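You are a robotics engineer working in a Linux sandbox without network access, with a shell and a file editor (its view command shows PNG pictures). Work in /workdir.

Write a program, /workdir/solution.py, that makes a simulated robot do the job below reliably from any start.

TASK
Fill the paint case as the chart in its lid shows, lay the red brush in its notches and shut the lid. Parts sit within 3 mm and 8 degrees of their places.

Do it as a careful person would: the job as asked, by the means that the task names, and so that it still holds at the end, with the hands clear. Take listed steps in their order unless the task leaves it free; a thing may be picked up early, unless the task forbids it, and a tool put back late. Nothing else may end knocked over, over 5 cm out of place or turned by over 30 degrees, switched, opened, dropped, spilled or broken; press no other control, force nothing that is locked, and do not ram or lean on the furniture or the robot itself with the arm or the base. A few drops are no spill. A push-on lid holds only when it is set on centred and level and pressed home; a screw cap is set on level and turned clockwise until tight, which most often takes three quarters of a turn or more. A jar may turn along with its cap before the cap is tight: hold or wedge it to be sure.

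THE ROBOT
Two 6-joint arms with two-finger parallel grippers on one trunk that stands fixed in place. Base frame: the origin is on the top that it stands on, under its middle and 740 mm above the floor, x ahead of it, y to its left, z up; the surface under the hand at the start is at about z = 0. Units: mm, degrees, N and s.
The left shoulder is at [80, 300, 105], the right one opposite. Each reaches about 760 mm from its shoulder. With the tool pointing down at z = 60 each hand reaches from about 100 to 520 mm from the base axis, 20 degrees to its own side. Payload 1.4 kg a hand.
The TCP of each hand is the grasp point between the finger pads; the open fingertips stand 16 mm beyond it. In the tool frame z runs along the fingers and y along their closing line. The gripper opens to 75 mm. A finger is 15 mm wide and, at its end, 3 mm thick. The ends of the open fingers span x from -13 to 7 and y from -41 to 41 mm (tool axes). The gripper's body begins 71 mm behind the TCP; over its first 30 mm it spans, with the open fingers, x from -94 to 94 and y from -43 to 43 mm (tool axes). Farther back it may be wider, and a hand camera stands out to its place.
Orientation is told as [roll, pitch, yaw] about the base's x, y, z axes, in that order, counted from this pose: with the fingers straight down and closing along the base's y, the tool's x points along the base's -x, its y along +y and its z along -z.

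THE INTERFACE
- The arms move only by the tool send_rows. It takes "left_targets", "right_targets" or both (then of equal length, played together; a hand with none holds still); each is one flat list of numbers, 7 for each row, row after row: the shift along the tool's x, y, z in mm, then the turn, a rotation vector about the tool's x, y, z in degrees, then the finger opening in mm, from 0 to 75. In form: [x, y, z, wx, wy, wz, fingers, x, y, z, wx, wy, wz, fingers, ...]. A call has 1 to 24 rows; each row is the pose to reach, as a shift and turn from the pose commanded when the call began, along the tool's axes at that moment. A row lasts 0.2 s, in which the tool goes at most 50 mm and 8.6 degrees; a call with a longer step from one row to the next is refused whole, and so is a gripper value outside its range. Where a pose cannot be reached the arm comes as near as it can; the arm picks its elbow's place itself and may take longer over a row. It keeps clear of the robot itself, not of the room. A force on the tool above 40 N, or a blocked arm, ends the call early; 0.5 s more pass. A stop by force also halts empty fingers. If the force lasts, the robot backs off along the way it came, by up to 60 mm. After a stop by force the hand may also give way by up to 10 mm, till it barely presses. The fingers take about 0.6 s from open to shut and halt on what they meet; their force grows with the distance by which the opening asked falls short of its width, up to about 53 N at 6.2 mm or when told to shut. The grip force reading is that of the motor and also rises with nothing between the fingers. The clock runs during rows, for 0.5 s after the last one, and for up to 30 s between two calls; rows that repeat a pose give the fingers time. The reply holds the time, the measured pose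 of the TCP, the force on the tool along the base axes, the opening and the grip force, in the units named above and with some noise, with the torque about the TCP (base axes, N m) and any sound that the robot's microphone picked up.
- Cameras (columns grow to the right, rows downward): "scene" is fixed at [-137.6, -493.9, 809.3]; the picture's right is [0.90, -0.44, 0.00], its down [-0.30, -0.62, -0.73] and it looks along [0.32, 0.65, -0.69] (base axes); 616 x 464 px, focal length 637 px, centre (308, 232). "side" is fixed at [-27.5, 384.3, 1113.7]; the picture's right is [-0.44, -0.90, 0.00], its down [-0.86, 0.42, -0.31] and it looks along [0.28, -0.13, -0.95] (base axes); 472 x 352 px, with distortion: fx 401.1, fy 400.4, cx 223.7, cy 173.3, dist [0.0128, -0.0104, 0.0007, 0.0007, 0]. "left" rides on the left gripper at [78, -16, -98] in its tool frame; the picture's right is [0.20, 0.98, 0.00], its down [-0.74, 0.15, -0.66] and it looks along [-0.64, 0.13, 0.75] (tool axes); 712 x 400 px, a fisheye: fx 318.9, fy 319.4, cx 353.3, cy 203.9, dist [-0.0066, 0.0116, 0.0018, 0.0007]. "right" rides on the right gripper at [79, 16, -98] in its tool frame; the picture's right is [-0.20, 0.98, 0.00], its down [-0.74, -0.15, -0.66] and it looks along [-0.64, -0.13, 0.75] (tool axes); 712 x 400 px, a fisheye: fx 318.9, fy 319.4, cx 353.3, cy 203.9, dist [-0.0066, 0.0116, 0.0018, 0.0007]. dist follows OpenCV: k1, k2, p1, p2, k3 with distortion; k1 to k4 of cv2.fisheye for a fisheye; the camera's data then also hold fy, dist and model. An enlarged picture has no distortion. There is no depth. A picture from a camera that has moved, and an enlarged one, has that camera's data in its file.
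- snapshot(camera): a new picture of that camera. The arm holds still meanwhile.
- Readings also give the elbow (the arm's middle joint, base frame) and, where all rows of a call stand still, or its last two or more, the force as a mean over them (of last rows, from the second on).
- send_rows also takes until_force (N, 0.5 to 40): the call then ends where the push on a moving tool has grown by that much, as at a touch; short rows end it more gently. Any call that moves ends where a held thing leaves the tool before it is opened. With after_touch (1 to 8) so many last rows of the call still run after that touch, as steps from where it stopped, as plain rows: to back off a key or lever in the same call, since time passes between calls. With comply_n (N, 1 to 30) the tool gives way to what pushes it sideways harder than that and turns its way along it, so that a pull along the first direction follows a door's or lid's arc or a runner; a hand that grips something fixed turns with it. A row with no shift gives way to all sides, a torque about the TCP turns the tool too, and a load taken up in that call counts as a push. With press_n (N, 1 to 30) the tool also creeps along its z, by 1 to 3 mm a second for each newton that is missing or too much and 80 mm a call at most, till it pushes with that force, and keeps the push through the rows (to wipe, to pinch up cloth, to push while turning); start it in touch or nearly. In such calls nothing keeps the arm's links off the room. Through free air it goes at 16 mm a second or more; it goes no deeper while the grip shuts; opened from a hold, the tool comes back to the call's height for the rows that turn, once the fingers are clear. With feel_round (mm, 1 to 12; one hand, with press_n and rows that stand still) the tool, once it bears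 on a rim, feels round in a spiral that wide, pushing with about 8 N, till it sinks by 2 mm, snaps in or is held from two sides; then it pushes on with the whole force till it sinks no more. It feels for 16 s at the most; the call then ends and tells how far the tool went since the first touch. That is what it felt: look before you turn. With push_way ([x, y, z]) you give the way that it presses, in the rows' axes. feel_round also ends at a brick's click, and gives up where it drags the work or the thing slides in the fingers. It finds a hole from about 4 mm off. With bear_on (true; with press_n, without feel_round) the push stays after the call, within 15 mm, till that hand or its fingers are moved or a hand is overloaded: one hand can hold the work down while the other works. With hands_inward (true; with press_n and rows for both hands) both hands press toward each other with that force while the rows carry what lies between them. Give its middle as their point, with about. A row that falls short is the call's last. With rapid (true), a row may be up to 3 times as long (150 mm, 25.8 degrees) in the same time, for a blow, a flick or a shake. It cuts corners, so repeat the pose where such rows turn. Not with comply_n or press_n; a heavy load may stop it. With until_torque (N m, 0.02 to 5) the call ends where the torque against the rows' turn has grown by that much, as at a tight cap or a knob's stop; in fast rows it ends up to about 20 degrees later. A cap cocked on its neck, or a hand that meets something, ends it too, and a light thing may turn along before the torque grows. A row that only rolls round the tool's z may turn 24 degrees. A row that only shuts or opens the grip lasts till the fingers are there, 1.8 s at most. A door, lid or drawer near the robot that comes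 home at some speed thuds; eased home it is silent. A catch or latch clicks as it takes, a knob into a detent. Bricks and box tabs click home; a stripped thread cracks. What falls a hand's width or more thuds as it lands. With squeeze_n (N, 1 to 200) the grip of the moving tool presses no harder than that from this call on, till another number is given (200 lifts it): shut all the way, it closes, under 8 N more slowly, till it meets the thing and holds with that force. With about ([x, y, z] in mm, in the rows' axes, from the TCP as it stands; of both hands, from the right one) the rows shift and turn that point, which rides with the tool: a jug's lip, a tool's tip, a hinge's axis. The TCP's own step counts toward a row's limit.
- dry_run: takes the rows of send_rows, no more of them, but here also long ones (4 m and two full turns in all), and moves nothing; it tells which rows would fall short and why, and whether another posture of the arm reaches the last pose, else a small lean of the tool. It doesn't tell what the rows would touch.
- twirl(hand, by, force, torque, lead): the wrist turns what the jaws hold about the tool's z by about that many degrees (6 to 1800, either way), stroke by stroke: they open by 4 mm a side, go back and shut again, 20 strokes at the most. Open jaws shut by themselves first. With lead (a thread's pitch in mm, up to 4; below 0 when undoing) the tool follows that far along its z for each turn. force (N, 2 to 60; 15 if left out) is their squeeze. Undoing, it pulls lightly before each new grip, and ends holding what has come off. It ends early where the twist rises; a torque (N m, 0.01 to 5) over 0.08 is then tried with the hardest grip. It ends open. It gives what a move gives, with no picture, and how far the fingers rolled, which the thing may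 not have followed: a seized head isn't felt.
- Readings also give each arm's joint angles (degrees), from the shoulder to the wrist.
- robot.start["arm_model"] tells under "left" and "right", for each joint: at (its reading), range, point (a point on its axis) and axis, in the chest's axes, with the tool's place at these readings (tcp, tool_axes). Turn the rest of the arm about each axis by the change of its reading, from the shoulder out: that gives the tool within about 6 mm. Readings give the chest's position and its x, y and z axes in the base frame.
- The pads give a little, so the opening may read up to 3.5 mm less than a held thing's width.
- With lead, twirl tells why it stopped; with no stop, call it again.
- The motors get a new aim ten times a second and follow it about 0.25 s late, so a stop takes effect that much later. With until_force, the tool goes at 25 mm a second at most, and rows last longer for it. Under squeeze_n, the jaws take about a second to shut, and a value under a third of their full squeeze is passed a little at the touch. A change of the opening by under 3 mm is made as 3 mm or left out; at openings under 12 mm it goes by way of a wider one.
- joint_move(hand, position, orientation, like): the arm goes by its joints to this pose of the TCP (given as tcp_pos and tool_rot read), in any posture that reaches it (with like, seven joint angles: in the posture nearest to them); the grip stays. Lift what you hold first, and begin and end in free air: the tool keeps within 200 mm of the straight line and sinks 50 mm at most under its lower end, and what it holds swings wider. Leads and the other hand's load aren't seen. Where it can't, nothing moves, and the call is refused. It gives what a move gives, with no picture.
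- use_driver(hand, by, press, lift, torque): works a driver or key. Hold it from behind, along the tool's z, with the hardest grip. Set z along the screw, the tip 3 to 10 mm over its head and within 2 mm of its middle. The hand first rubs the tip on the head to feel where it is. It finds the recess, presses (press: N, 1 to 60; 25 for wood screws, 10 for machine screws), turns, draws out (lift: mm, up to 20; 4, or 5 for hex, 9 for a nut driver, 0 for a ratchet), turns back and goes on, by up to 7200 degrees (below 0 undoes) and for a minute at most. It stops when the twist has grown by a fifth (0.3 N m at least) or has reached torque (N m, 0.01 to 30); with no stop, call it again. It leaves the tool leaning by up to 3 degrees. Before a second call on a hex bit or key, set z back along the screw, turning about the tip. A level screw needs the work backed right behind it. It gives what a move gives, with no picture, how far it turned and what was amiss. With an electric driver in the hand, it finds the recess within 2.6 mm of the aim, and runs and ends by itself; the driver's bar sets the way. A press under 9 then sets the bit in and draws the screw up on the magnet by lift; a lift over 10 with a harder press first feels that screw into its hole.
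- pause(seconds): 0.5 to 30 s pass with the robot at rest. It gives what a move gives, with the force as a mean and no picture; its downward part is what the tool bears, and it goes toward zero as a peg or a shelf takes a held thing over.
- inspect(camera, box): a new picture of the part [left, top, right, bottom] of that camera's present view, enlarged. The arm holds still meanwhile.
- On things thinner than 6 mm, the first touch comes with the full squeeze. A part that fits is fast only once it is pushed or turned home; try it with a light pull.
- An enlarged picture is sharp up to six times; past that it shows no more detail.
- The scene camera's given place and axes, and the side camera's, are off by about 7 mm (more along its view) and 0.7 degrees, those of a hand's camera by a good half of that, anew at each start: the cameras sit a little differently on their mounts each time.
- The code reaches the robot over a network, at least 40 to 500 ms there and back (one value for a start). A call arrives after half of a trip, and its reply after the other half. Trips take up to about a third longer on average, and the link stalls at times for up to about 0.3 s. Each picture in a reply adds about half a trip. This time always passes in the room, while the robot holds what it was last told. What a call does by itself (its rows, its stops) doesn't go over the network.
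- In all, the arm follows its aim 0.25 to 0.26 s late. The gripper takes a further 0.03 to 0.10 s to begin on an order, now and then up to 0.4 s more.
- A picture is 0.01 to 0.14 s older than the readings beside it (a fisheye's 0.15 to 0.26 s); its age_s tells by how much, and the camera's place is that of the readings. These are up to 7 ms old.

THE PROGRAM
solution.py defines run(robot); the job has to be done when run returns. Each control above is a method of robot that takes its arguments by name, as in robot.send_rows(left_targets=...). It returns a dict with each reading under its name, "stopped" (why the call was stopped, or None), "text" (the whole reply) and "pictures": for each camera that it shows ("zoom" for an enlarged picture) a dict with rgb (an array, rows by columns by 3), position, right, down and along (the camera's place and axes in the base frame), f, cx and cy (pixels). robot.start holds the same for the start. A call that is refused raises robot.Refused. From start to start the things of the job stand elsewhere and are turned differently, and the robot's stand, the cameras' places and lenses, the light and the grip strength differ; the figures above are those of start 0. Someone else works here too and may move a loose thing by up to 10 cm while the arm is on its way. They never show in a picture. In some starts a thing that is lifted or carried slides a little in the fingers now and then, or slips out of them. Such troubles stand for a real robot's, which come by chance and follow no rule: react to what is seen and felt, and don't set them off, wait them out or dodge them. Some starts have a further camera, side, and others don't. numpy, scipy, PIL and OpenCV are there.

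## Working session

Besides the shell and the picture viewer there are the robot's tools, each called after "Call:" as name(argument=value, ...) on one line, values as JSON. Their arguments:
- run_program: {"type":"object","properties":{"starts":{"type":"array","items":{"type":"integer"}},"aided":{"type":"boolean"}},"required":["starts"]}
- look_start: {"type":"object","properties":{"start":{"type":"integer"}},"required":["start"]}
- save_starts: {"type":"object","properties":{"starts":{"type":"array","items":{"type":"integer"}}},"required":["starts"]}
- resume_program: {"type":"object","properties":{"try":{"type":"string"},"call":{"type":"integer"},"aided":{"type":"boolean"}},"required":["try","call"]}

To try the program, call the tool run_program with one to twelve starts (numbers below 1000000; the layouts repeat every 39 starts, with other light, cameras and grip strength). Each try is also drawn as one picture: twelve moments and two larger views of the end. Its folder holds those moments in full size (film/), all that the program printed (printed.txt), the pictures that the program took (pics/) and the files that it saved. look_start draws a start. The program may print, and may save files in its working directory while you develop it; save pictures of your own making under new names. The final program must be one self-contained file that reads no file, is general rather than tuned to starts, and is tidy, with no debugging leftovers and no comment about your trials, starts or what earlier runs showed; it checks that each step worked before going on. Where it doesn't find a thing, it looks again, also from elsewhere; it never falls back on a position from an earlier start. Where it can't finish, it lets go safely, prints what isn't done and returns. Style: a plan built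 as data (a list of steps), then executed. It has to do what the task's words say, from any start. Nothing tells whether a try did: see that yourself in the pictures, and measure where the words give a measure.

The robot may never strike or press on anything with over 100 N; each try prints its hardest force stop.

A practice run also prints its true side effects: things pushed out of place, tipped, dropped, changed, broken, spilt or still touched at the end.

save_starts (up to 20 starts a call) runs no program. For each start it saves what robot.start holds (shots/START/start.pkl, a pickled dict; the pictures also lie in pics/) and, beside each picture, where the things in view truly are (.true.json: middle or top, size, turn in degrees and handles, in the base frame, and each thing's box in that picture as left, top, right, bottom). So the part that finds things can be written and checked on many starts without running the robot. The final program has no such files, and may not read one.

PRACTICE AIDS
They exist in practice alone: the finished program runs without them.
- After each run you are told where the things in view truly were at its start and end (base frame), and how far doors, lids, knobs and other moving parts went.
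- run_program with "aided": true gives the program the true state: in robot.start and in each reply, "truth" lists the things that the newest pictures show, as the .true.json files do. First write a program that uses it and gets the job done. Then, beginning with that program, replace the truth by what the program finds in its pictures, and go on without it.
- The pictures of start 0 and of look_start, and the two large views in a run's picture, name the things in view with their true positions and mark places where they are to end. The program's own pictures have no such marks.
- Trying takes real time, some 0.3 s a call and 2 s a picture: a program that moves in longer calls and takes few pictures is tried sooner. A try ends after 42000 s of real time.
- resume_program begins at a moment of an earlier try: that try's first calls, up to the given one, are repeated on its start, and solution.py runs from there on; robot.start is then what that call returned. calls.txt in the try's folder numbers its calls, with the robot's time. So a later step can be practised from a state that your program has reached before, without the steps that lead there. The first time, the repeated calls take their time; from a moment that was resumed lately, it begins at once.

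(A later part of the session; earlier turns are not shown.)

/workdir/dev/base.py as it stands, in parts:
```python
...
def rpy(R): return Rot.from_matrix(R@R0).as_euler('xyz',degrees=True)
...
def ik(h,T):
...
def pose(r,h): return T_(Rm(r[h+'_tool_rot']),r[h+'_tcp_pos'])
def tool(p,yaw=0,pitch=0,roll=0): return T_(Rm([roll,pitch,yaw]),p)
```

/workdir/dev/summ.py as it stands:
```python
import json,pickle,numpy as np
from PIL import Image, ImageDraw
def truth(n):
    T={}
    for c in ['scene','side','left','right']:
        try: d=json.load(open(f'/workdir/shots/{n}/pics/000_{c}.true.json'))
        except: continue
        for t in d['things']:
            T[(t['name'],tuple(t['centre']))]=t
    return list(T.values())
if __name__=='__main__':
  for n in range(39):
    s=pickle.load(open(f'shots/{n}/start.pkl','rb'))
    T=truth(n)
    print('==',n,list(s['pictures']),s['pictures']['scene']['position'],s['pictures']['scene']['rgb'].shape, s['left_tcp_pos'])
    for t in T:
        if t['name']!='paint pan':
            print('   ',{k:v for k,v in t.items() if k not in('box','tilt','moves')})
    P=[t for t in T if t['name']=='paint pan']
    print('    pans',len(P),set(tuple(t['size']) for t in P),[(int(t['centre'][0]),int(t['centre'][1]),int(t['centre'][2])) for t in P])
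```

Call:
run_program(starts=[14], aided=true)

```text
start 14: the program ran to its end; ended at 13 s after 15 calls; force stops 1, the hardest at 58 N; side effects: none; picture: runs/005_start14/film.png
truly, at the start (base frame, mm): paint case middle [294.0, -176.0, 9.0], turned -90.0 degrees; paint pan middle [314.0, -479.0, 8.0], turned -28.0 degrees; paint pan middle [202.0, 53.0, 8.0], turned -112.0 degrees; paint pan middle [229.0, -536.0, 8.0], turned -82.0 degrees; paint pan middle [315.0, 36.0, 8.0], turned -111.0 degrees; paint pan middle [162.0, -82.0, 8.0], turned -146.0 degrees; paint pan middle [378.0, 41.0, 8.0], turned -44.0 degrees; paint pan middle [143.0, -361.0, 8.0], turned -108.0 degrees; paint pan middle [100.0, -164.0, 8.0], turned -56.0 degrees; paint pan middle [323.0, -326.0, 8.0], turned -90.0 degrees; paint pan middle [115.0, 99.0, 8.0], turned -139.0 degrees; paint pan middle [253.0, 163.0, 8.0], turned -71.0 degrees; watercolour brush middle [385.0, -415.0, 18.0], turned -90.0 degrees; paint case lid middle [417.0, -177.0, 84.0], turned to 112.0 degrees (shut 0.0, open 112.0); brush rest middle [385.0, -415.0, 10.0], turned -90.0 degrees; leaflet middle [558.0, 131.0, 133.0], turned -91.0 degrees
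truly, at the end (base frame, mm): paint case middle [294.0, -176.0, 9.0], turned -90.0 degrees; paint pan middle [314.0, -479.0, 8.0], turned -28.0 degrees; paint pan middle [202.0, 53.0, 8.0], turned -112.0 degrees; paint pan middle [229.0, -536.0, 8.0], turned -82.0 degrees; paint pan middle [315.0, 36.0, 8.0], turned -111.0 degrees; paint pan middle [162.0, -82.0, 8.0], turned -146.0 degrees; paint pan middle [378.0, 41.0, 8.0], turned -44.0 degrees; paint pan middle [143.0, -361.0, 8.0], turned -108.0 degrees; paint pan middle [100.0, -164.0, 8.0], turned -56.0 degrees; paint pan middle [323.0, -326.0, 8.0], turned -90.0 degrees; paint pan middle [115.0, 99.0, 8.0], turned -139.0 degrees; paint pan middle [253.0, 163.0, 8.0], turned -71.0 degrees; watercolour brush middle [385.0, -415.0, 18.0], turned -90.0 degrees; paint case lid middle [417.0, -177.0, 84.0], turned to 112.0 degrees (shut 0.0, open 112.0); leaflet middle [558.0, 131.0, 133.0], turned -91.0 degrees; brush rest middle [385.0, -415.0, 10.0], turned -90.0 degrees
truly, parts that move: paint case lid turns from 0 (shut) to 112 (open) degrees: 112 at the start, 112 to 112 on the way, 112 at the end
ar posture reaches the last pose from here)', 'right hand would fall short': 'row 1 (row 1: joint 4 at its end (1 is at the shoulder); short by 349.0 mm and 0.0 degrees; no clear posture reaches the last pose from here)', 'truth': [{'name': 'paint case', 'centre': [294.0, -176.0, 9.0], 'size': [244.0, 164.0, 18.0], 'yaw': -90.0, 'tilt': 0, 'foot_top_z': [0.0, 18.0]}, {'name': 'paint pan', 'centre': [314.0, -479.0, 8.0], 'size': [24.0, 36.0, 15.0], 'yaw': -28.0, 'tilt': 0, 'foot_top_z': [0.0, 15.0]}, {'name': 'paint pan', 'centre': [202.0, 53.0, 8.0], 'size': [24.0, 36.0, 15.0], 'yaw': -112.0, 'tilt': 0, 'foot_top_z':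 [0.0, 15.0]}, {'name': 'paint pan', 'centre': [229.0, -536.0, 8.0], 'size': [24.0, 36.0, 15.0], 'yaw': -82.0, 'tilt': 0, 'foot_top_z': [0.0, 15.0]}, {'name': 'paint pan', 'centre': [315.0, 36.0, 8.0], 'size': [24.0, 36.0, 15.0], 'yaw': -111.0, 'tilt': 0, 'foot_top_z': [0.0, 15.0]}, {'name': 'paint pan', 'centre': [162.0, -82.0, 8.0], 'size': [24.0, 36.0, 15.0], 'yaw': -146.0, 'tilt': 0, 'foot_top_z': [0.0, 15.0]}, {'name': 'paint pan', 'centre': [378.0, 41.0, 8.0], 'size': [24.0, 36.0, 15.0], 'yaw': -44.0, 'tilt': 0, 'foot_top_z': [0.0, 15.0]}, {'name': 'paint pan', 'centre': [143.0, -361.0, 8.0], 'size': [24.0, 36.0, 15.0], 'yaw': -108.0, 'tilt': 0, 'foot_top_z': [0.0, 15.0]}, {'name': 'paint pan', 'centre': [100.0, -164.0, 8.0], 'size': [24.0, 36.0, 15.0], 'yaw': -56.0, 'tilt': 0, 'foot_top_z': [0.0, 15.0]}, {'name': 'paint pan', 'centre': [323.0, -326.0, 8.0], 'size': [24.0, 36.0, 15.0], 'yaw': -90.0, 'tilt': 0, 'foot_top_z': [0.0, 15.0]}, {'name': 'paint pan', 'centre': [115.0, 99.0, 8.0], 'size': [24.0, 36.0, 15.0], 'yaw': -139.0, 'tilt': 0, 'foot_top_z': [0.0, 15.0]}, {'name': 'paint pan', 'centre': [253.0, 163.0, 8.0], 'size': [24.0, 36.0, 15.0], 'yaw': -71.0, 'tilt': 0, 'foot_top_z': [0.0, 15.0]}, {'name': 'watercolour brush', 'centre': [385.0, -415.0, 18.0], 'size': [156.0, 9.0, 9.0], 'yaw': -90.0, 'tilt': 0, 'foot_top_z': [14.0, 23.0]}, {'name': 'paint case lid', 'centre': [417.0, -177.0, 84.0], 'handles': [[449.0, -177.0, 165.0]], 'moves': 'turns', 'axis': [0.0, 1.0, 0.0], 'pivot': [374.0, -177.0, 12.0], 'now': 112.0, 'shut_open': [0.0, 112.0]}, {'name': 'leaflet', 'centre': [558.0, 131.0, 133.0], 'size': [420.0, 193.0, 265.0], 'yaw': -91.0, 'tilt': 0, 'foot_top_z': [0.0, 265.0]}, {'name': 'brush rest', 'centre': [385.0, -415.0, 10.0], 'size': [90.0, 40.0, 20.0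], 'yaw': -90.0, 'tilt': 0, 'foot_top_z': [0.0, 20.0]}], 'pictures': {}}
```

```bash
cd /workdir/runs/005_start14; ls . pics film; cat calls.txt | cut -c1-200; grep -v truth printed.txt | grep -v -e chest -e torque -e elbow| cut -c1-260 | tail -62
```

```text
.:
calls.txt
film
film.png
pics
printed.txt
solution.py

film:
00_0s.png
01_0s.png
02_5s.png
03_5s.png
04_5s.png
05_5s.png
06_11s.png
07_11s.png
08_11s.png
09_11s.png
10_13s.png
11_13s.png

pics:
000_left.json
000_left.png
000_right.json
000_right.png
000_scene.json
000_scene.png
000_side.json
000_side.png
003_side.json
003_side.png
004_zoom.json
004_zoom.png
005_zoom.json
005_zoom.png
006_zoom.json
006_zoom.png
007_scene.json
007_scene.png
009_left.json
009_left.png
010_zoom.json
010_zoom.png
012_right.json
012_right.png
013_zoom.json
013_zoom.png
1 1.4 s joint_move
2 3.0 s joint_move
3 3.3 s snapshot
4 3.8 s inspect
5 4.2 s inspect
6 4.7 s inspect
7 5.1 s snapshot
8 6.8 s joint_move
9 7.1 s snapshot
10 7.6 s inspect
11 9.7 s joint_move
12 10.1 s snapshot
13 10.5 s inspect
14 12.1 s send_rows
15 12.4 s dry_run
stops so far: 1, the hardest at 58 N
stopped (left hand): the force on the tool passed its limit at 58 N (the readings are from after the stop); the commanded pose is now the measured one
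clock: 3.0
left_tcp_pos: [372.6, 364.5, 155.3]
left_tool_rot: [-10.0, -5.5, 10.2]
left_ft_force: [5.1, -1.3, 2.7]
left_width: 69.3
left_grip_force: 0.0
left_joint angles: [-16.3, 16.2, 0.0, 78.9, 80.4, 79.5, -6.1]
right_tcp_pos: [200.1, -520.8, 169.2]
right_tool_rot: [-0.2, -10.1, -59.8]
right_ft_force: [0.1, 1.3, -3.3]
right_width: 75.0
right_grip_force: 0.1
right_joint angles: [-57.6, -1.2, 0.0, 94.8, 76.3, 90.5, 2.1]
stops so far: 1, the hardest at 58 N
clock: 6.8
left_tcp_pos: [329.6, 159.7, 199.5]
left_tool_rot: [0.1, -29.9, -10.4]
left_ft_force: [2.9, -0.5, 2.6]
left_width: 69.4
left_grip_force: 0.0
left_joint angles: [30.4, -8.1, 0.0, 97.0, 62.7, 99.9, 17.6]
right_tcp_pos: [200.1, -520.9, 169.4]
right_tool_rot: [-0.2, -10.2, -59.8]
right_ft_force: [-0.3, -0.4, -2.5]
right_width: 75.0
right_grip_force: 0.0
right_joint angles: [-57.6, -1.2, 0.0, 94.8, 76.3, 90.5, 2.2]
stops so far: 1, the hardest at 58 N
{'position': array([211.9, 165. , 245.1]), 'right': array([ 0.0046,  0.9949, -0.1008]), 'down': array([0.3358, 0.0934, 0.9373]), 'along': array([ 0.9419, -0.0382, -0.3337]), 'f': 409.8, 'cx': 349.2, 'cy': 365.4, 'age_s': 0.242} (712, 712, 3)
clock: 9.7
left_tcp_pos: [329.5, 159.8, 199.4]
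left_tool_rot: [0.1, -29.9, -10.4]
left_ft_force: [2.9, -2.0, 2.3]
left_width: 69.4
left_grip_force: 0.1
left_joint angles: [30.4, -8.1, 0.0, 97.1, 62.7, 99.9, 17.5]
right_tcp_pos: [260.6, -175.6, 150.7]
right_tool_rot: [0.4, 0.0, 0.4]
right_ft_force: [-2.2, -0.3, -0.8]
right_width: 75.0
right_grip_force: 0.0
right_joint angles: [26.8, 0.5, 0.0, 98.3, 81.0, 89.7, 26.4]
stops so far: 1, the hardest at 58 N
clock: 12.1
left_tcp_pos: [329.4, 159.8, 199.3]
left_tool_rot: [0.1, -29.9, -10.4]
left_ft_force: [1.3, -1.5, 2.2]
left_mean force: [2.1, -1.2, 2.31]
left_width: 69.4
left_grip_force: 0.1
left_joint angles: [30.5, -8.1, 0.0, 97.1, 62.7, 99.9, 17.6]
right_tcp_pos: [259.6, -175.6, 140.6]
right_tool_rot: [0.1, 0.5, 0.3]
right_ft_force: [1.5, 0.4, 2.0]
right_mean force: [1.48, 0.81, 1.96]
right_width: 40.0
right_grip_force: 0.1
right_joint angles: [26.9, 0.7, 0.0, 100.5, 79.2, 89.7, 26.6]
right joints allow a turn about the tool's z of: [90.0, -150.0]
stops so far: 1, the hardest at 58 N dict_keys([])
```

View /workdir/runs/005_start14/pics/010_zoom.png

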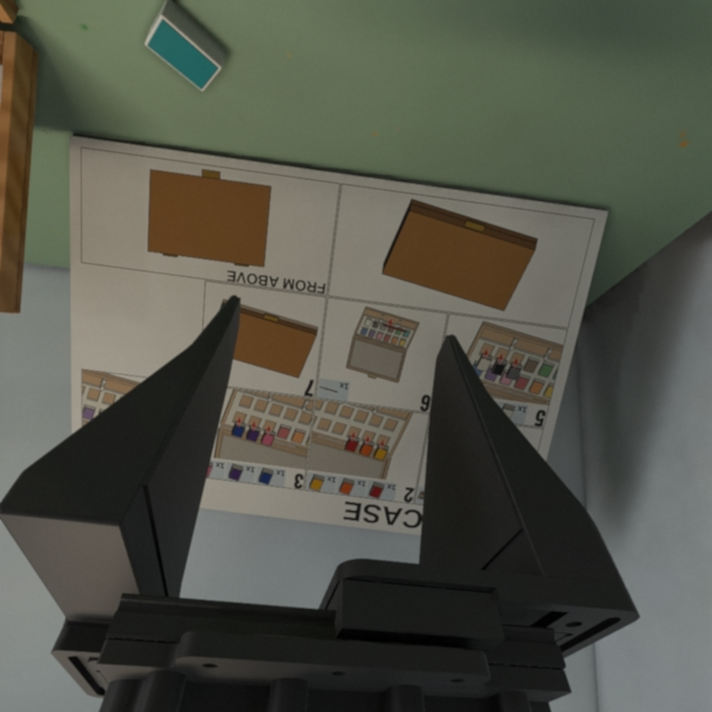

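View /workdir/runs/005_start14/pics/013_zoom.png

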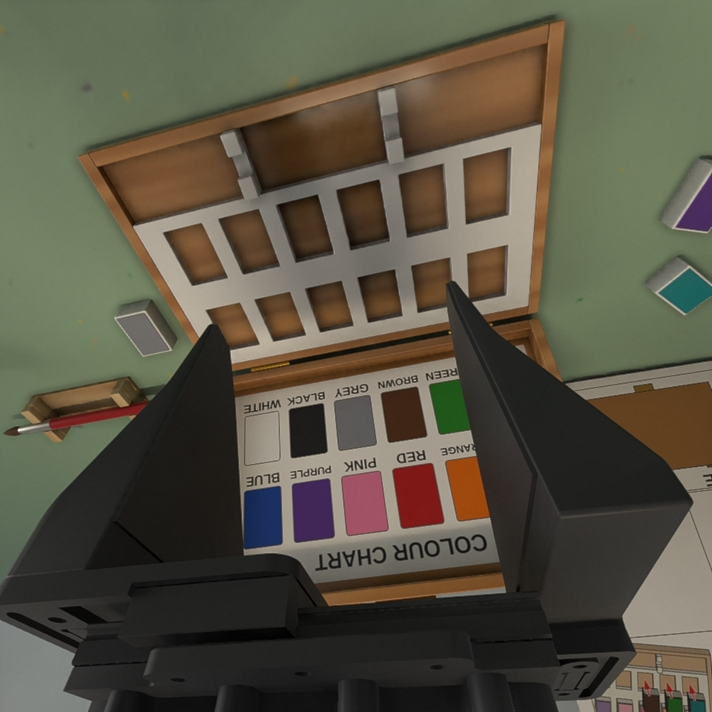

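View /workdir/runs/005_start14/pics/005_zoom.png

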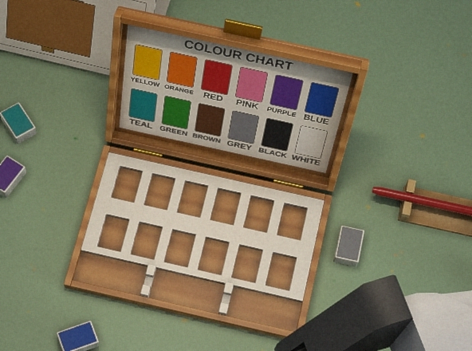

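View /workdir/runs/005_start14/film.png

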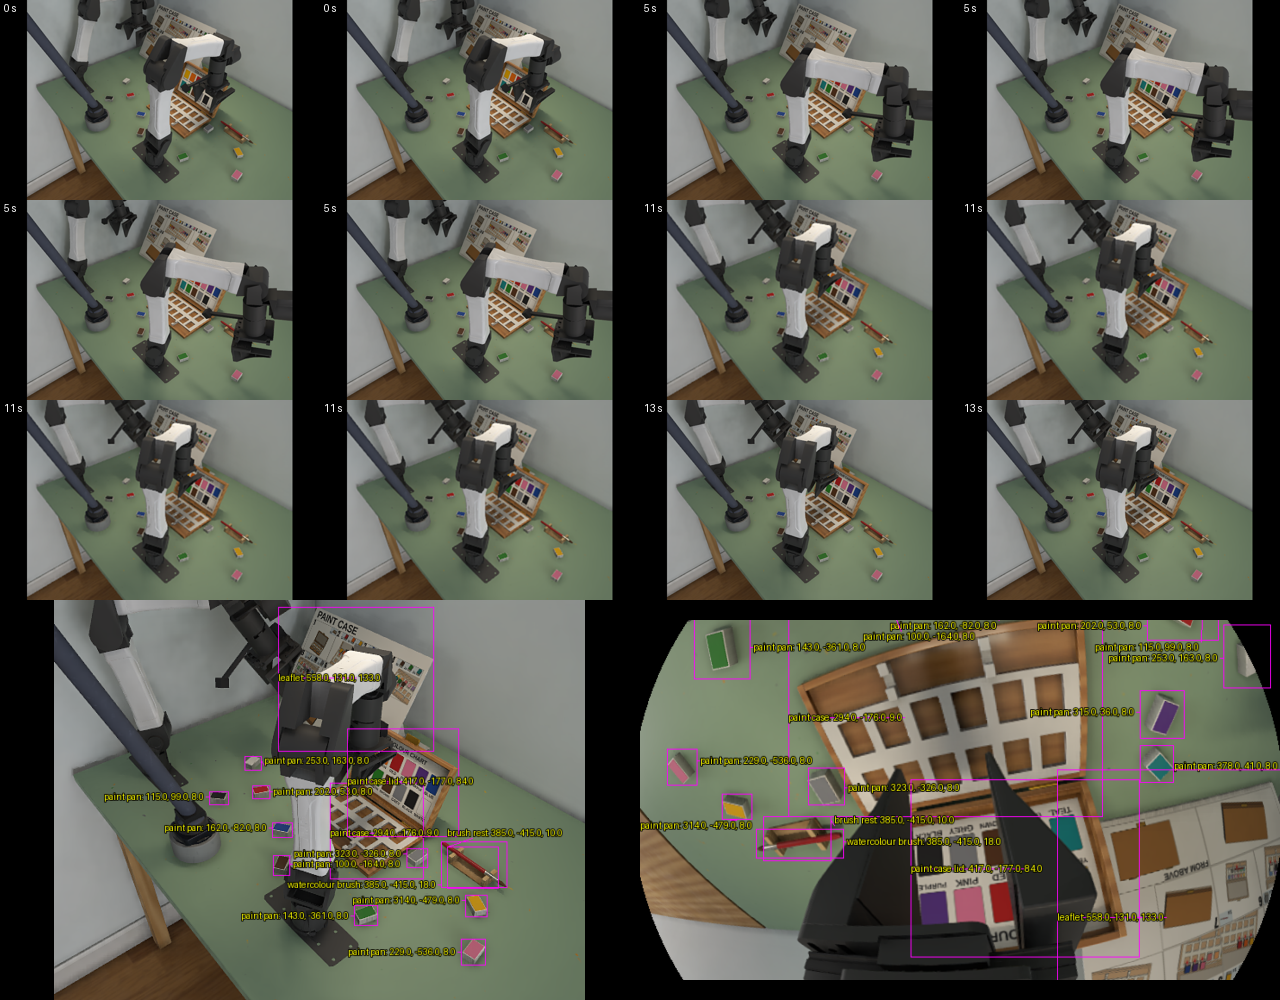

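```bash
cd /workdir; cat dev/base.py > solution.py; cat >> solution.py <<'E'
def run(robot):
    s=robot.start
    def jm(h,T):
        r=robot.joint_move(hand=h,position=T[:3,3].tolist(),orientation=rpy(T[:3,:3]).tolist(),like=ik(h,T).tolist())
        print(r['stopped']); return r
    # gripper outline from the side camera
    robot.inspect(camera='scene',box=[0,0,616,464])
    jm('left',tool([330,160,230],-10,-25))
    r=robot.snapshot(camera='left')
    for b in ([300,160,420,240],[400,160,520,240],[300,220,420,300],[400,220,520,300],[220,100,340,180]):
        r=robot.inspect(camera='left',box=b)
    jm('left',tool([250,200,170],-10,-5))
    jm('right',tool([230,-450,150],-40,0))
    robot.inspect(camera='side',box=[70,0,160,66])
    robot.inspect(camera='side',box=[140,0,230,66])
    robot.inspect(camera='side',box=[190,120,290,195])
    robot.inspect(camera='scene',box=[330,150,510,330])
E
```

```text
(no output)
```

Call:
run_program(starts=[14])

```text
start 14: the program ran to its end; ended at 9 s after 14 calls; force stops 0; side effects: none; picture: runs/006_start14/film.png
truly, at the start (base frame, mm): paint case middle [294.0, -176.0, 9.0], turned -90.0 degrees; paint pan middle [314.0, -479.0, 8.0], turned -28.0 degrees; paint pan middle [202.0, 53.0, 8.0], turned -112.0 degrees; paint pan middle [229.0, -536.0, 8.0], turned -82.0 degrees; paint pan middle [315.0, 36.0, 8.0], turned -111.0 degrees; paint pan middle [162.0, -82.0, 8.0], turned -146.0 degrees; paint pan middle [378.0, 41.0, 8.0], turned -44.0 degrees; paint pan middle [143.0, -361.0, 8.0], turned -108.0 degrees; paint pan middle [100.0, -164.0, 8.0], turned -56.0 degrees; paint pan middle [323.0, -326.0, 8.0], turned -90.0 degrees; paint pan middle [115.0, 99.0, 8.0], turned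 -139.0 degrees; paint pan middle [253.0, 163.0, 8.0], turned -71.0 degrees; watercolour brush middle [385.0, -415.0, 18.0], turned -90.0 degrees; paint case lid middle [417.0, -177.0, 84.0], turned to 112.0 degrees (shut 0.0, open 112.0); brush rest middle [385.0, -415.0, 10.0], turned -90.0 degrees; leaflet middle [558.0, 131.0, 133.0], turned -91.0 degrees
truly, at the end (base frame, mm): paint case middle [294.0, -176.0, 9.0], turned -90.0 degrees; paint pan middle [314.0, -479.0, 8.0], turned -28.0 degrees; paint pan middle [202.0, 53.0, 8.0], turned -112.0 degrees; paint pan middle [229.0, -536.0, 8.0], turned -82.0 degrees; paint pan middle [315.0, 36.0, 8.0], turned -111.0 degrees; paint pan middle [162.0, -82.0, 8.0], turned -146.0 degrees; paint pan middle [378.0, 41.0, 8.0], turned -44.0 degrees; paint pan middle [143.0, -361.0, 8.0], turned -108.0 degrees; paint pan middle [100.0, -164.0, 8.0], turned -56.0 degrees; paint pan middle [323.0, -326.0, 8.0], turned -90.0 degrees; paint pan middle [115.0, 99.0, 8.0], turned -139.0 degrees; paint pan middle [253.0, 163.0, 8.0], turned -71.0 degrees; watercolour brush middle [385.0, -415.0, 18.0], turned -90.0 degrees; brush rest middle [385.0, -415.0, 10.0], turned -90.0 degrees; leaflet middle [558.0, 131.0, 133.0], turned -91.0 degrees; paint case lid middle [417.0, -177.0, 84.0], turned to 112.0 degrees (shut 0.0, open 112.0)
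truly, parts that move: paint case lid turns from 0 (shut) to 112 (open) degrees: 112 at the start, 112 to 112 on the way, 112 at the end
None
None
None
```

```bash
cd /workdir; cat > dev/mont.py <<'E'
import sys
from PIL import Image, ImageDraw
def mont(files,out,cols=3,w=640,rot=()):
    ims=[Image.open(f).convert('RGB') for f in files]
    ims=[i.rotate(180) if k in rot else i for k,i in enumerate(ims)]
    ims=[i.resize((w,int(i.size[1]*w/i.size[0])),Image.LANCZOS) for i in ims]
    h=max(i.size[1] for i in ims);rows=(len(ims)+cols-1)//cols
    M=Image.new('RGB',(w*cols,h*rows))
    for k,i in enumerate(ims):
        ImageDraw.Draw(i).text((4,4),'/'.join(files[k].split('/')[-3:]),fill='red');M.paste(i,((k%cols)*w,(k//cols)*h))
    M.save(out)
if __name__=='__main__':
    mont(sys.argv[3:],'/workdir/view/m.png',int(sys.argv[1]),int(sys.argv[2]))
E
cd runs/006_start14/pics; ls *zoom.png; python3 -c "
import sys; sys.path.insert(0,'/workdir/dev')
from mont import mont
mont(['004_zoom.png','005_zoom.png','006_zoom.png','007_zoom.png','011_zoom.png','012_zoom.png','013_zoom.png','014_zoom.png'],'/workdir/view/m.png',3,620,(0,1,2,3))"
```

```text
001_zoom.png
004_zoom.png
005_zoom.png
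006_zoom.png
007_zoom.png
008_zoom.png
012_zoom.png
013_zoom.png
014_zoom.png
015_zoom.pngTraceback (most recent call last):
  File "<string>", line 4, in <module>
    mont(['004_zoom.png','005_zoom.png','006_zoom.png','007_zoom.png','011_zoom.png','012_zoom.png','013_zoom.png','014_zoom.png'],'/workdir/view/m.png',3,620,(0,1,2,3))
    ~~~~^^^^^^^^^^^^^^^^^^^^^^^^^^^^^^^^^^^^^^^^^^^^^^^^^^^^^^^^^^^^^^^^^^^^^^^^^^^^^^^^^^^^^^^^^^^^^^^^^^^^^^^^^^^^^^^^^^^^^^^^^^^^^^^^^^^^^^^^^^^^^^^^^^^^^^^^^^^^^^^^^
  File "/workdir/dev/mont.py", line 4, in mont
    ims=[Image.open(f).convert('RGB') for f in files]
         ~~~~~~~~~~^^^
    fp = builtins.open(filename, "rb")
FileNotFoundError: [Errno 2] No such file or directory: '011_zoom.png'
```

View /workdir/view/m.png

```text
The path /workdir/view/m.png does not exist. Please provide a valid path.
```

```bash
cd /workdir/runs/006_start14/pics; python3 -c "
import sys; sys.path.insert(0,'/workdir/dev')
from mont import mont
mont(['004_zoom.png','005_zoom.png','006_zoom.png','007_zoom.png','012_zoom.png','013_zoom.png','014_zoom.png','015_zoom.png'],'/workdir/view/m.png',3,620,(0,1,2,3))"
```

```text
(no output)
```

View /workdir/view/m.png

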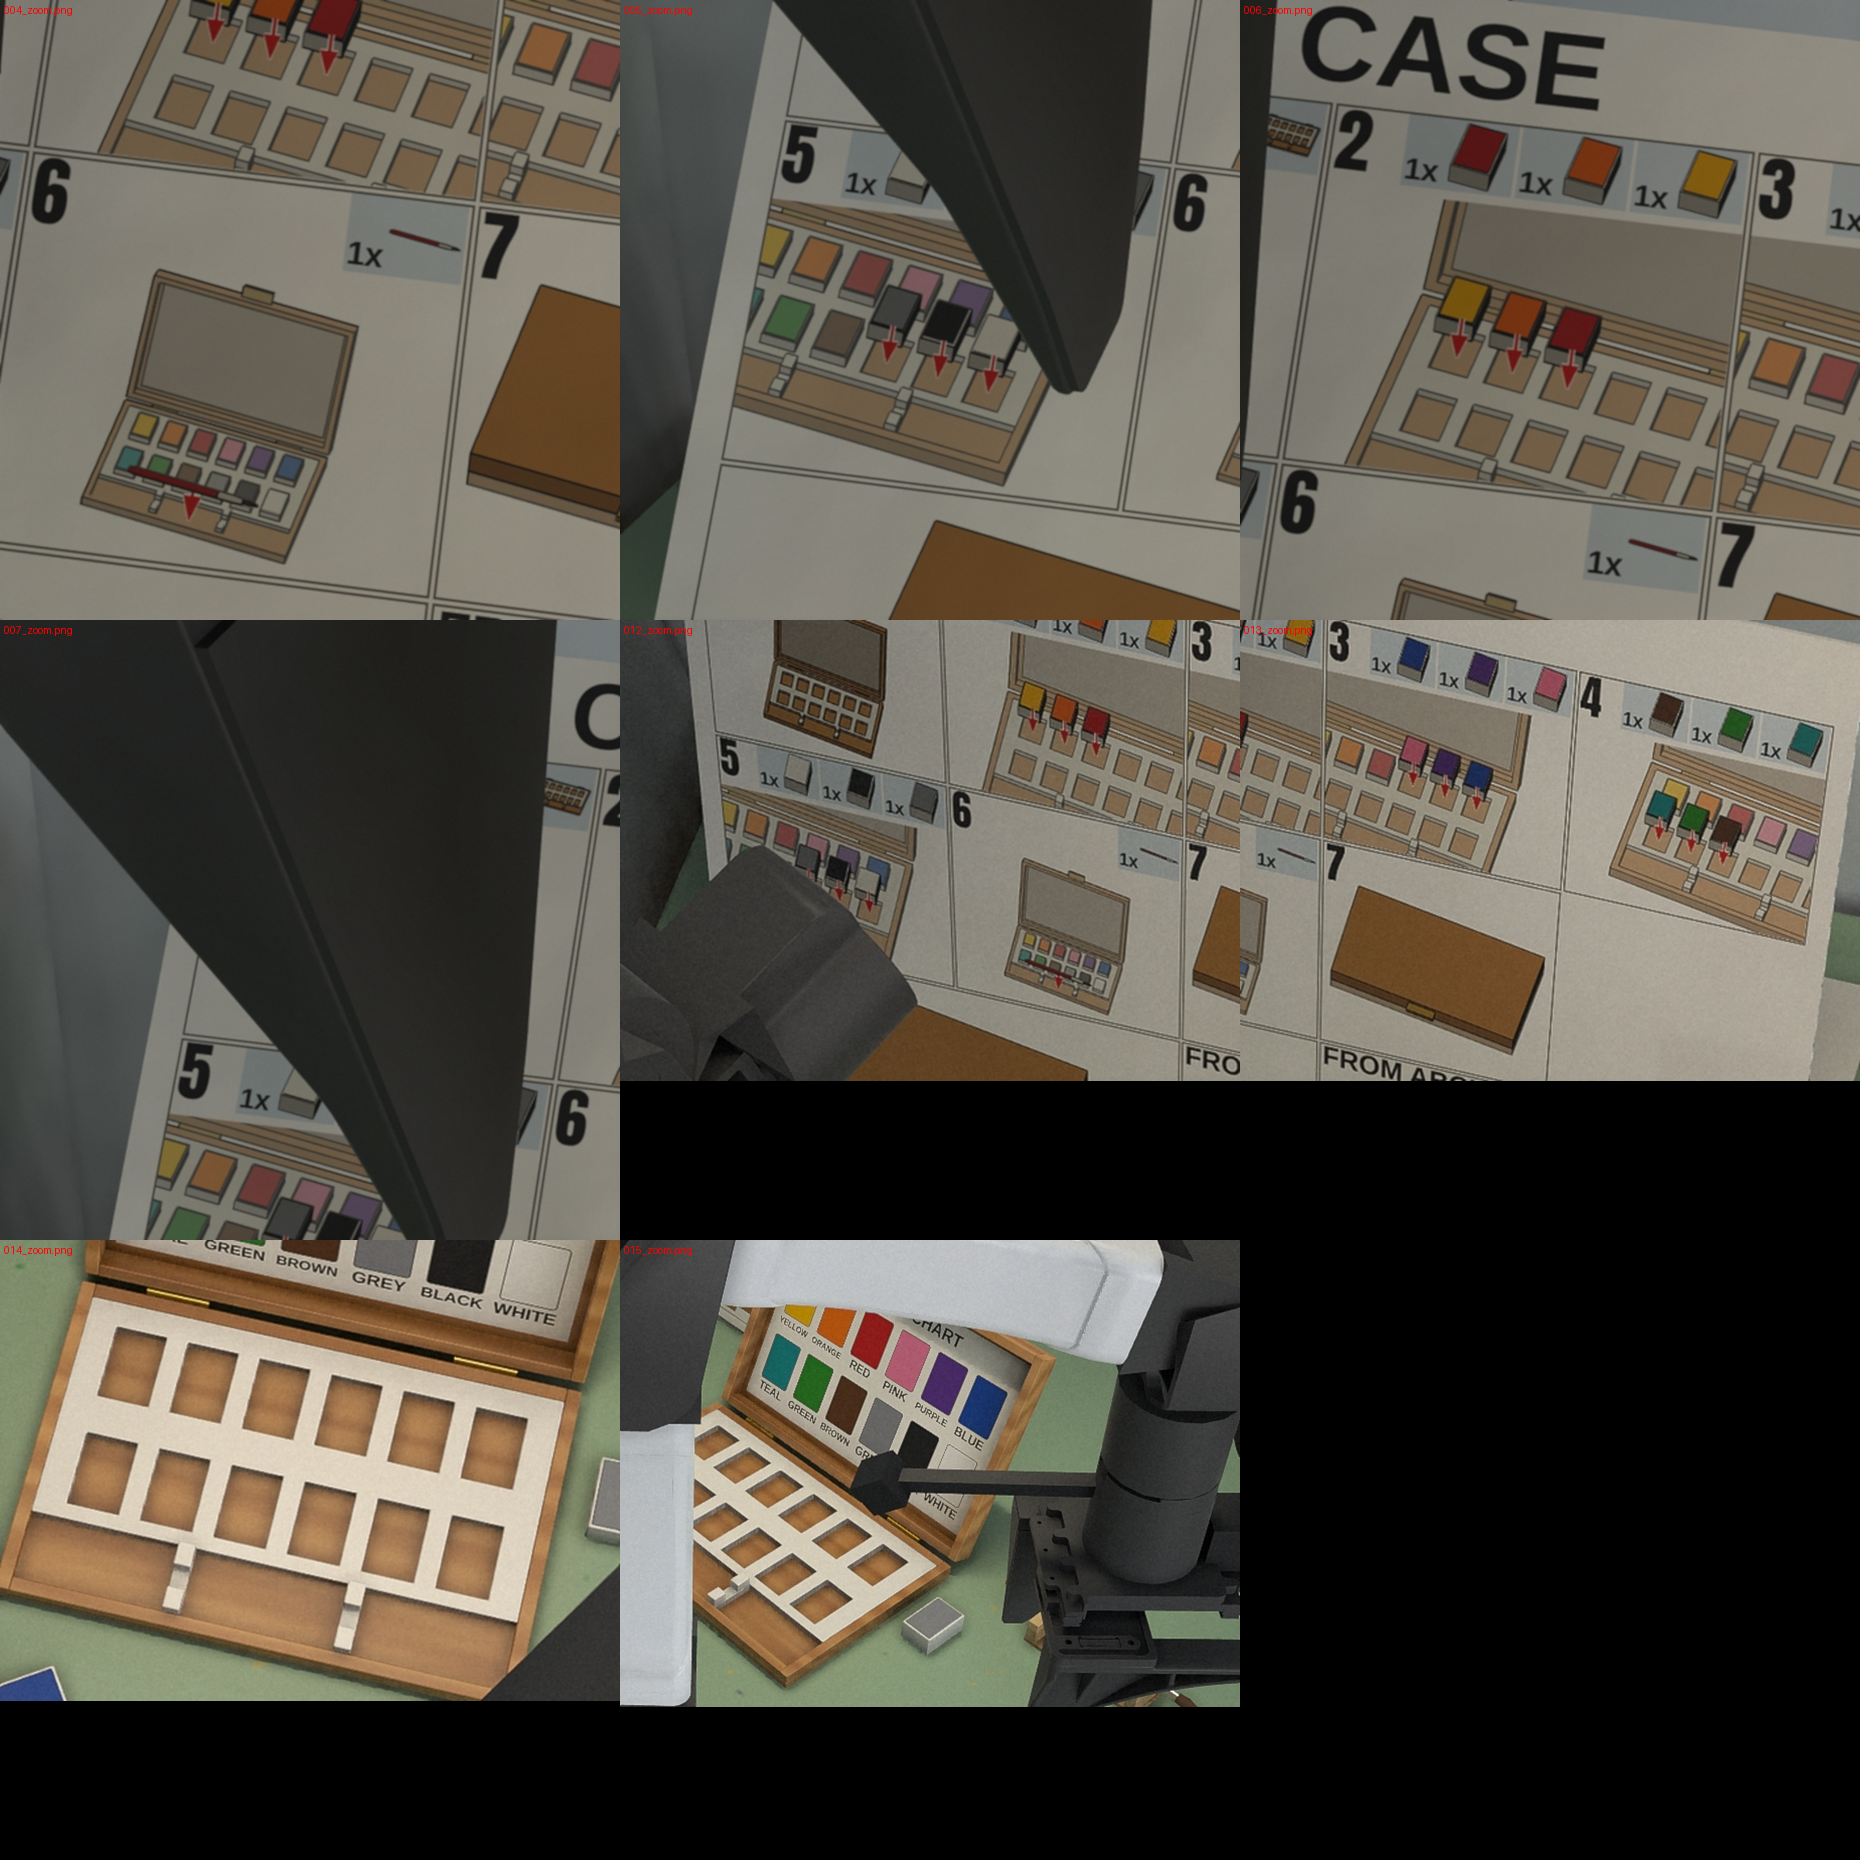

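```bash
cd /workdir
cat dev/base.py > solution.py; cat >> solution.py <<'E'
import pickle
def run(robot):
    log=[]
    def keep(r,tag):
        r.pop('truth',None); log.append((tag,r)); return r
    def jm(h,T):
        r=robot.joint_move(hand=h,position=T[:3,3].tolist(),orientation=rpy(T[:3,:3]).tolist(),like=ik(h,T).tolist())
        if r['stopped']: print(r['stopped'])
        return r
    def grip(h,w): return robot.send_rows(**{h+'_targets':[0,0,0,0,0,0,w]*5})
    def zoom(cam,p,rad):
        c=robot.start['pictures'][cam];d=np.array(p)-c['position'];z=d@c['along']
        u,v=c['cx']+c['f']*(d@c['right'])/z,c['cy']+c['f']*(d@c['down'])/z;k=c['f']*rad/z
        return keep(robot.inspect(camera=cam,box=[int(max(0,u-k)),int(max(0,v-k)),int(u+k),int(v+k)]),cam)
    for yaw,w in [(0,75),(0,0),(90,75),(-90,75),(-90,25)]:
        T=tool([300,-480,70],yaw-(0 if yaw<80 else 10),0)
        jm('right',tool([300,-480,100],yaw-(0 if yaw<80 else 10),0));grip('right',w)
        zoom('side',[300,-480,210],175)
    jm('right',tool([300,-480,100],0,0))
    for w in (75,50,25,0):
        grip('right',w)
        keep(robot.inspect(camera='right',box=[100,0,612,400]),'f%d'%w)
        keep(robot.inspect(camera='right',box=[230,100,480,300]),'t%d'%w)
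    pickle.dump(log,open('log.pkl','wb'))
E
```

```text
(no output)
```

Call:
run_program(starts=[12])

```text
start 12: the program ran to its end; ended at 26 s after 28 calls; force stops 0; side effects: none; picture: runs/007_start12/film.png
truly, at the start (base frame, mm): paint case middle [339.0, 166.0, 9.0], turned -90.0 degrees; paint pan middle [526.0, 88.0, 8.0], turned -179.0 degrees; paint pan middle [272.0, -132.0, 8.0], turned -88.0 degrees; paint pan middle [182.0, 170.0, 8.0], turned -148.0 degrees; paint pan middle [221.0, -230.0, 8.0], turned 114.0 degrees; paint pan middle [111.0, 476.0, 8.0], turned -102.0 degrees; paint pan middle [372.0, 323.0, 8.0], turned -60.0 degrees; paint pan middle [190.0, 284.0, 8.0], turned 170.0 degrees; paint pan middle [346.0, -41.0, 8.0], turned 49.0 degrees; paint pan middle [285.0, -240.0, 8.0], turned -42.0 degrees; paint pan middle [248.0, 1.0, 8.0], turned 73.0 degrees; paint pan middle [308.0, 323.0, 8.0], turned -180.0 degrees; paint pan middle [293.0, 391.0, 8.0], turned 49.0 degrees; watercolour brush middle [490.0, -71.0, 18.0], turned -106.0 degrees; paint case lid middle [462.0, 166.0, 84.0], turned to 112.0 degrees (shut 0.0, open 112.0); leaflet middle [587.0, 446.0, 133.0], turned -97.0 degrees
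truly, at the end (base frame, mm): paint case middle [339.0, 166.0, 9.0], turned -90.0 degrees; paint pan middle [526.0, 88.0, 8.0], turned -179.0 degrees; paint pan middle [272.0, -132.0, 8.0], turned -88.0 degrees; paint pan middle [182.0, 170.0, 8.0], turned -148.0 degrees; paint pan middle [221.0, -230.0, 8.0], turned 114.0 degrees; paint pan middle [111.0, 476.0, 8.0], turned -102.0 degrees; paint pan middle [372.0, 323.0, 8.0], turned -60.0 degrees; paint pan middle [190.0, 284.0, 8.0], turned 170.0 degrees; paint pan middle [346.0, -41.0, 8.0], turned 49.0 degrees; paint pan middle [285.0, -240.0, 8.0], turned -42.0 degrees; paint pan middle [248.0, 1.0, 8.0], turned 73.0 degrees; paint pan middle [308.0, 323.0, 8.0], turned -180.0 degrees; paint pan middle [293.0, 391.0, 8.0], turned 49.0 degrees; watercolour brush middle [490.0, -71.0, 18.0], turned -106.0 degrees; paint case lid middle [462.0, 166.0, 84.0], turned to 112.0 degrees (shut 0.0, open 112.0); leaflet middle [587.0, 446.0, 133.0], turned -97.0 degrees
truly, parts that move: paint case lid turns from 0 (shut) to 112 (open) degrees: 112 at the start, 112 to 112 on the way, 112 at the end
```

```bash
cd /workdir; cat > dev/gridview.py <<'E'
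import sys; sys.path.insert(0,'/workdir/dev')
from base import *
import pickle,cv2
log=pickle.load(open('runs/007_start12/log.pkl','rb'))
def proj(c,P):
    d=P-c['position'];z=d@c['along'];return np.stack([c['cx']+c['f']*(d@c['right'])/z,c['cy']+c['f']*(d@c['down'])/z],-1)
out=[]
for tag,r in log:
    c=r['pictures']['zoom']
    print(tag,{k:np.round(v,3).tolist() for k,v in c.items() if k in('f','cx','cy','along')},c['rgb'].shape,r['right_width'])
    if tag!='side': continue
    T=pose(r,'right')
    ax=0 if abs(T[:3,0]@c['right'])>.7 else 1
    # rectify onto the tool plane through the roll axis
    a=np.arange(-150,130,.5);z=np.arange(-300,40,.5)
    A,Z=np.meshgrid(a,z);P=np.zeros(A.shape+(3,));P[...,ax]=A;P[...,2]=Z
    if ax==1:P[...,0]=-44
    uv=proj(c,P@T[:3,:3].T+T[:3,3]).astype(np.float32)
    im=cv2.remap(c['rgb'],uv[...,0],uv[...,1],cv2.INTER_CUBIC)
    im=(255*(im/255.)**.6).astype(np.uint8)
    for v in range(-150,130,50):
        cv2.line(im,((v+150)*2,0),((v+150)*2,680),(255,255,0),1);cv2.putText(im,str(v),((v+150)*2,12),0,.45,(255,0,0))
    for v in range(-300,40,50):
        cv2.line(im,(0,(v+300)*2),(560,(v+300)*2),(255,255,0),1);cv2.putText(im,str(v),(0,(v+300)*2),0,.45,(255,0,0))
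    out.append(im)
out.append(out[0]*0)
cv2.imwrite('view/m.png',np.vstack([np.hstack(out[:3]),np.hstack(out[3:])])[...,::-1])
E
python3 dev/gridview.py
```

```text
Traceback (most recent call last):
  File "/workdir/dev/gridview.py", line 10, in <module>
    print(tag,{k:np.round(v,3).tolist() for k,v in c.items() if k in('f','cx','cy','along')},c['rgb'].shape,r['right_width'])
                                                                                                            ~^^^^^^^^^^^^^^^
KeyError: 'right_width'
```

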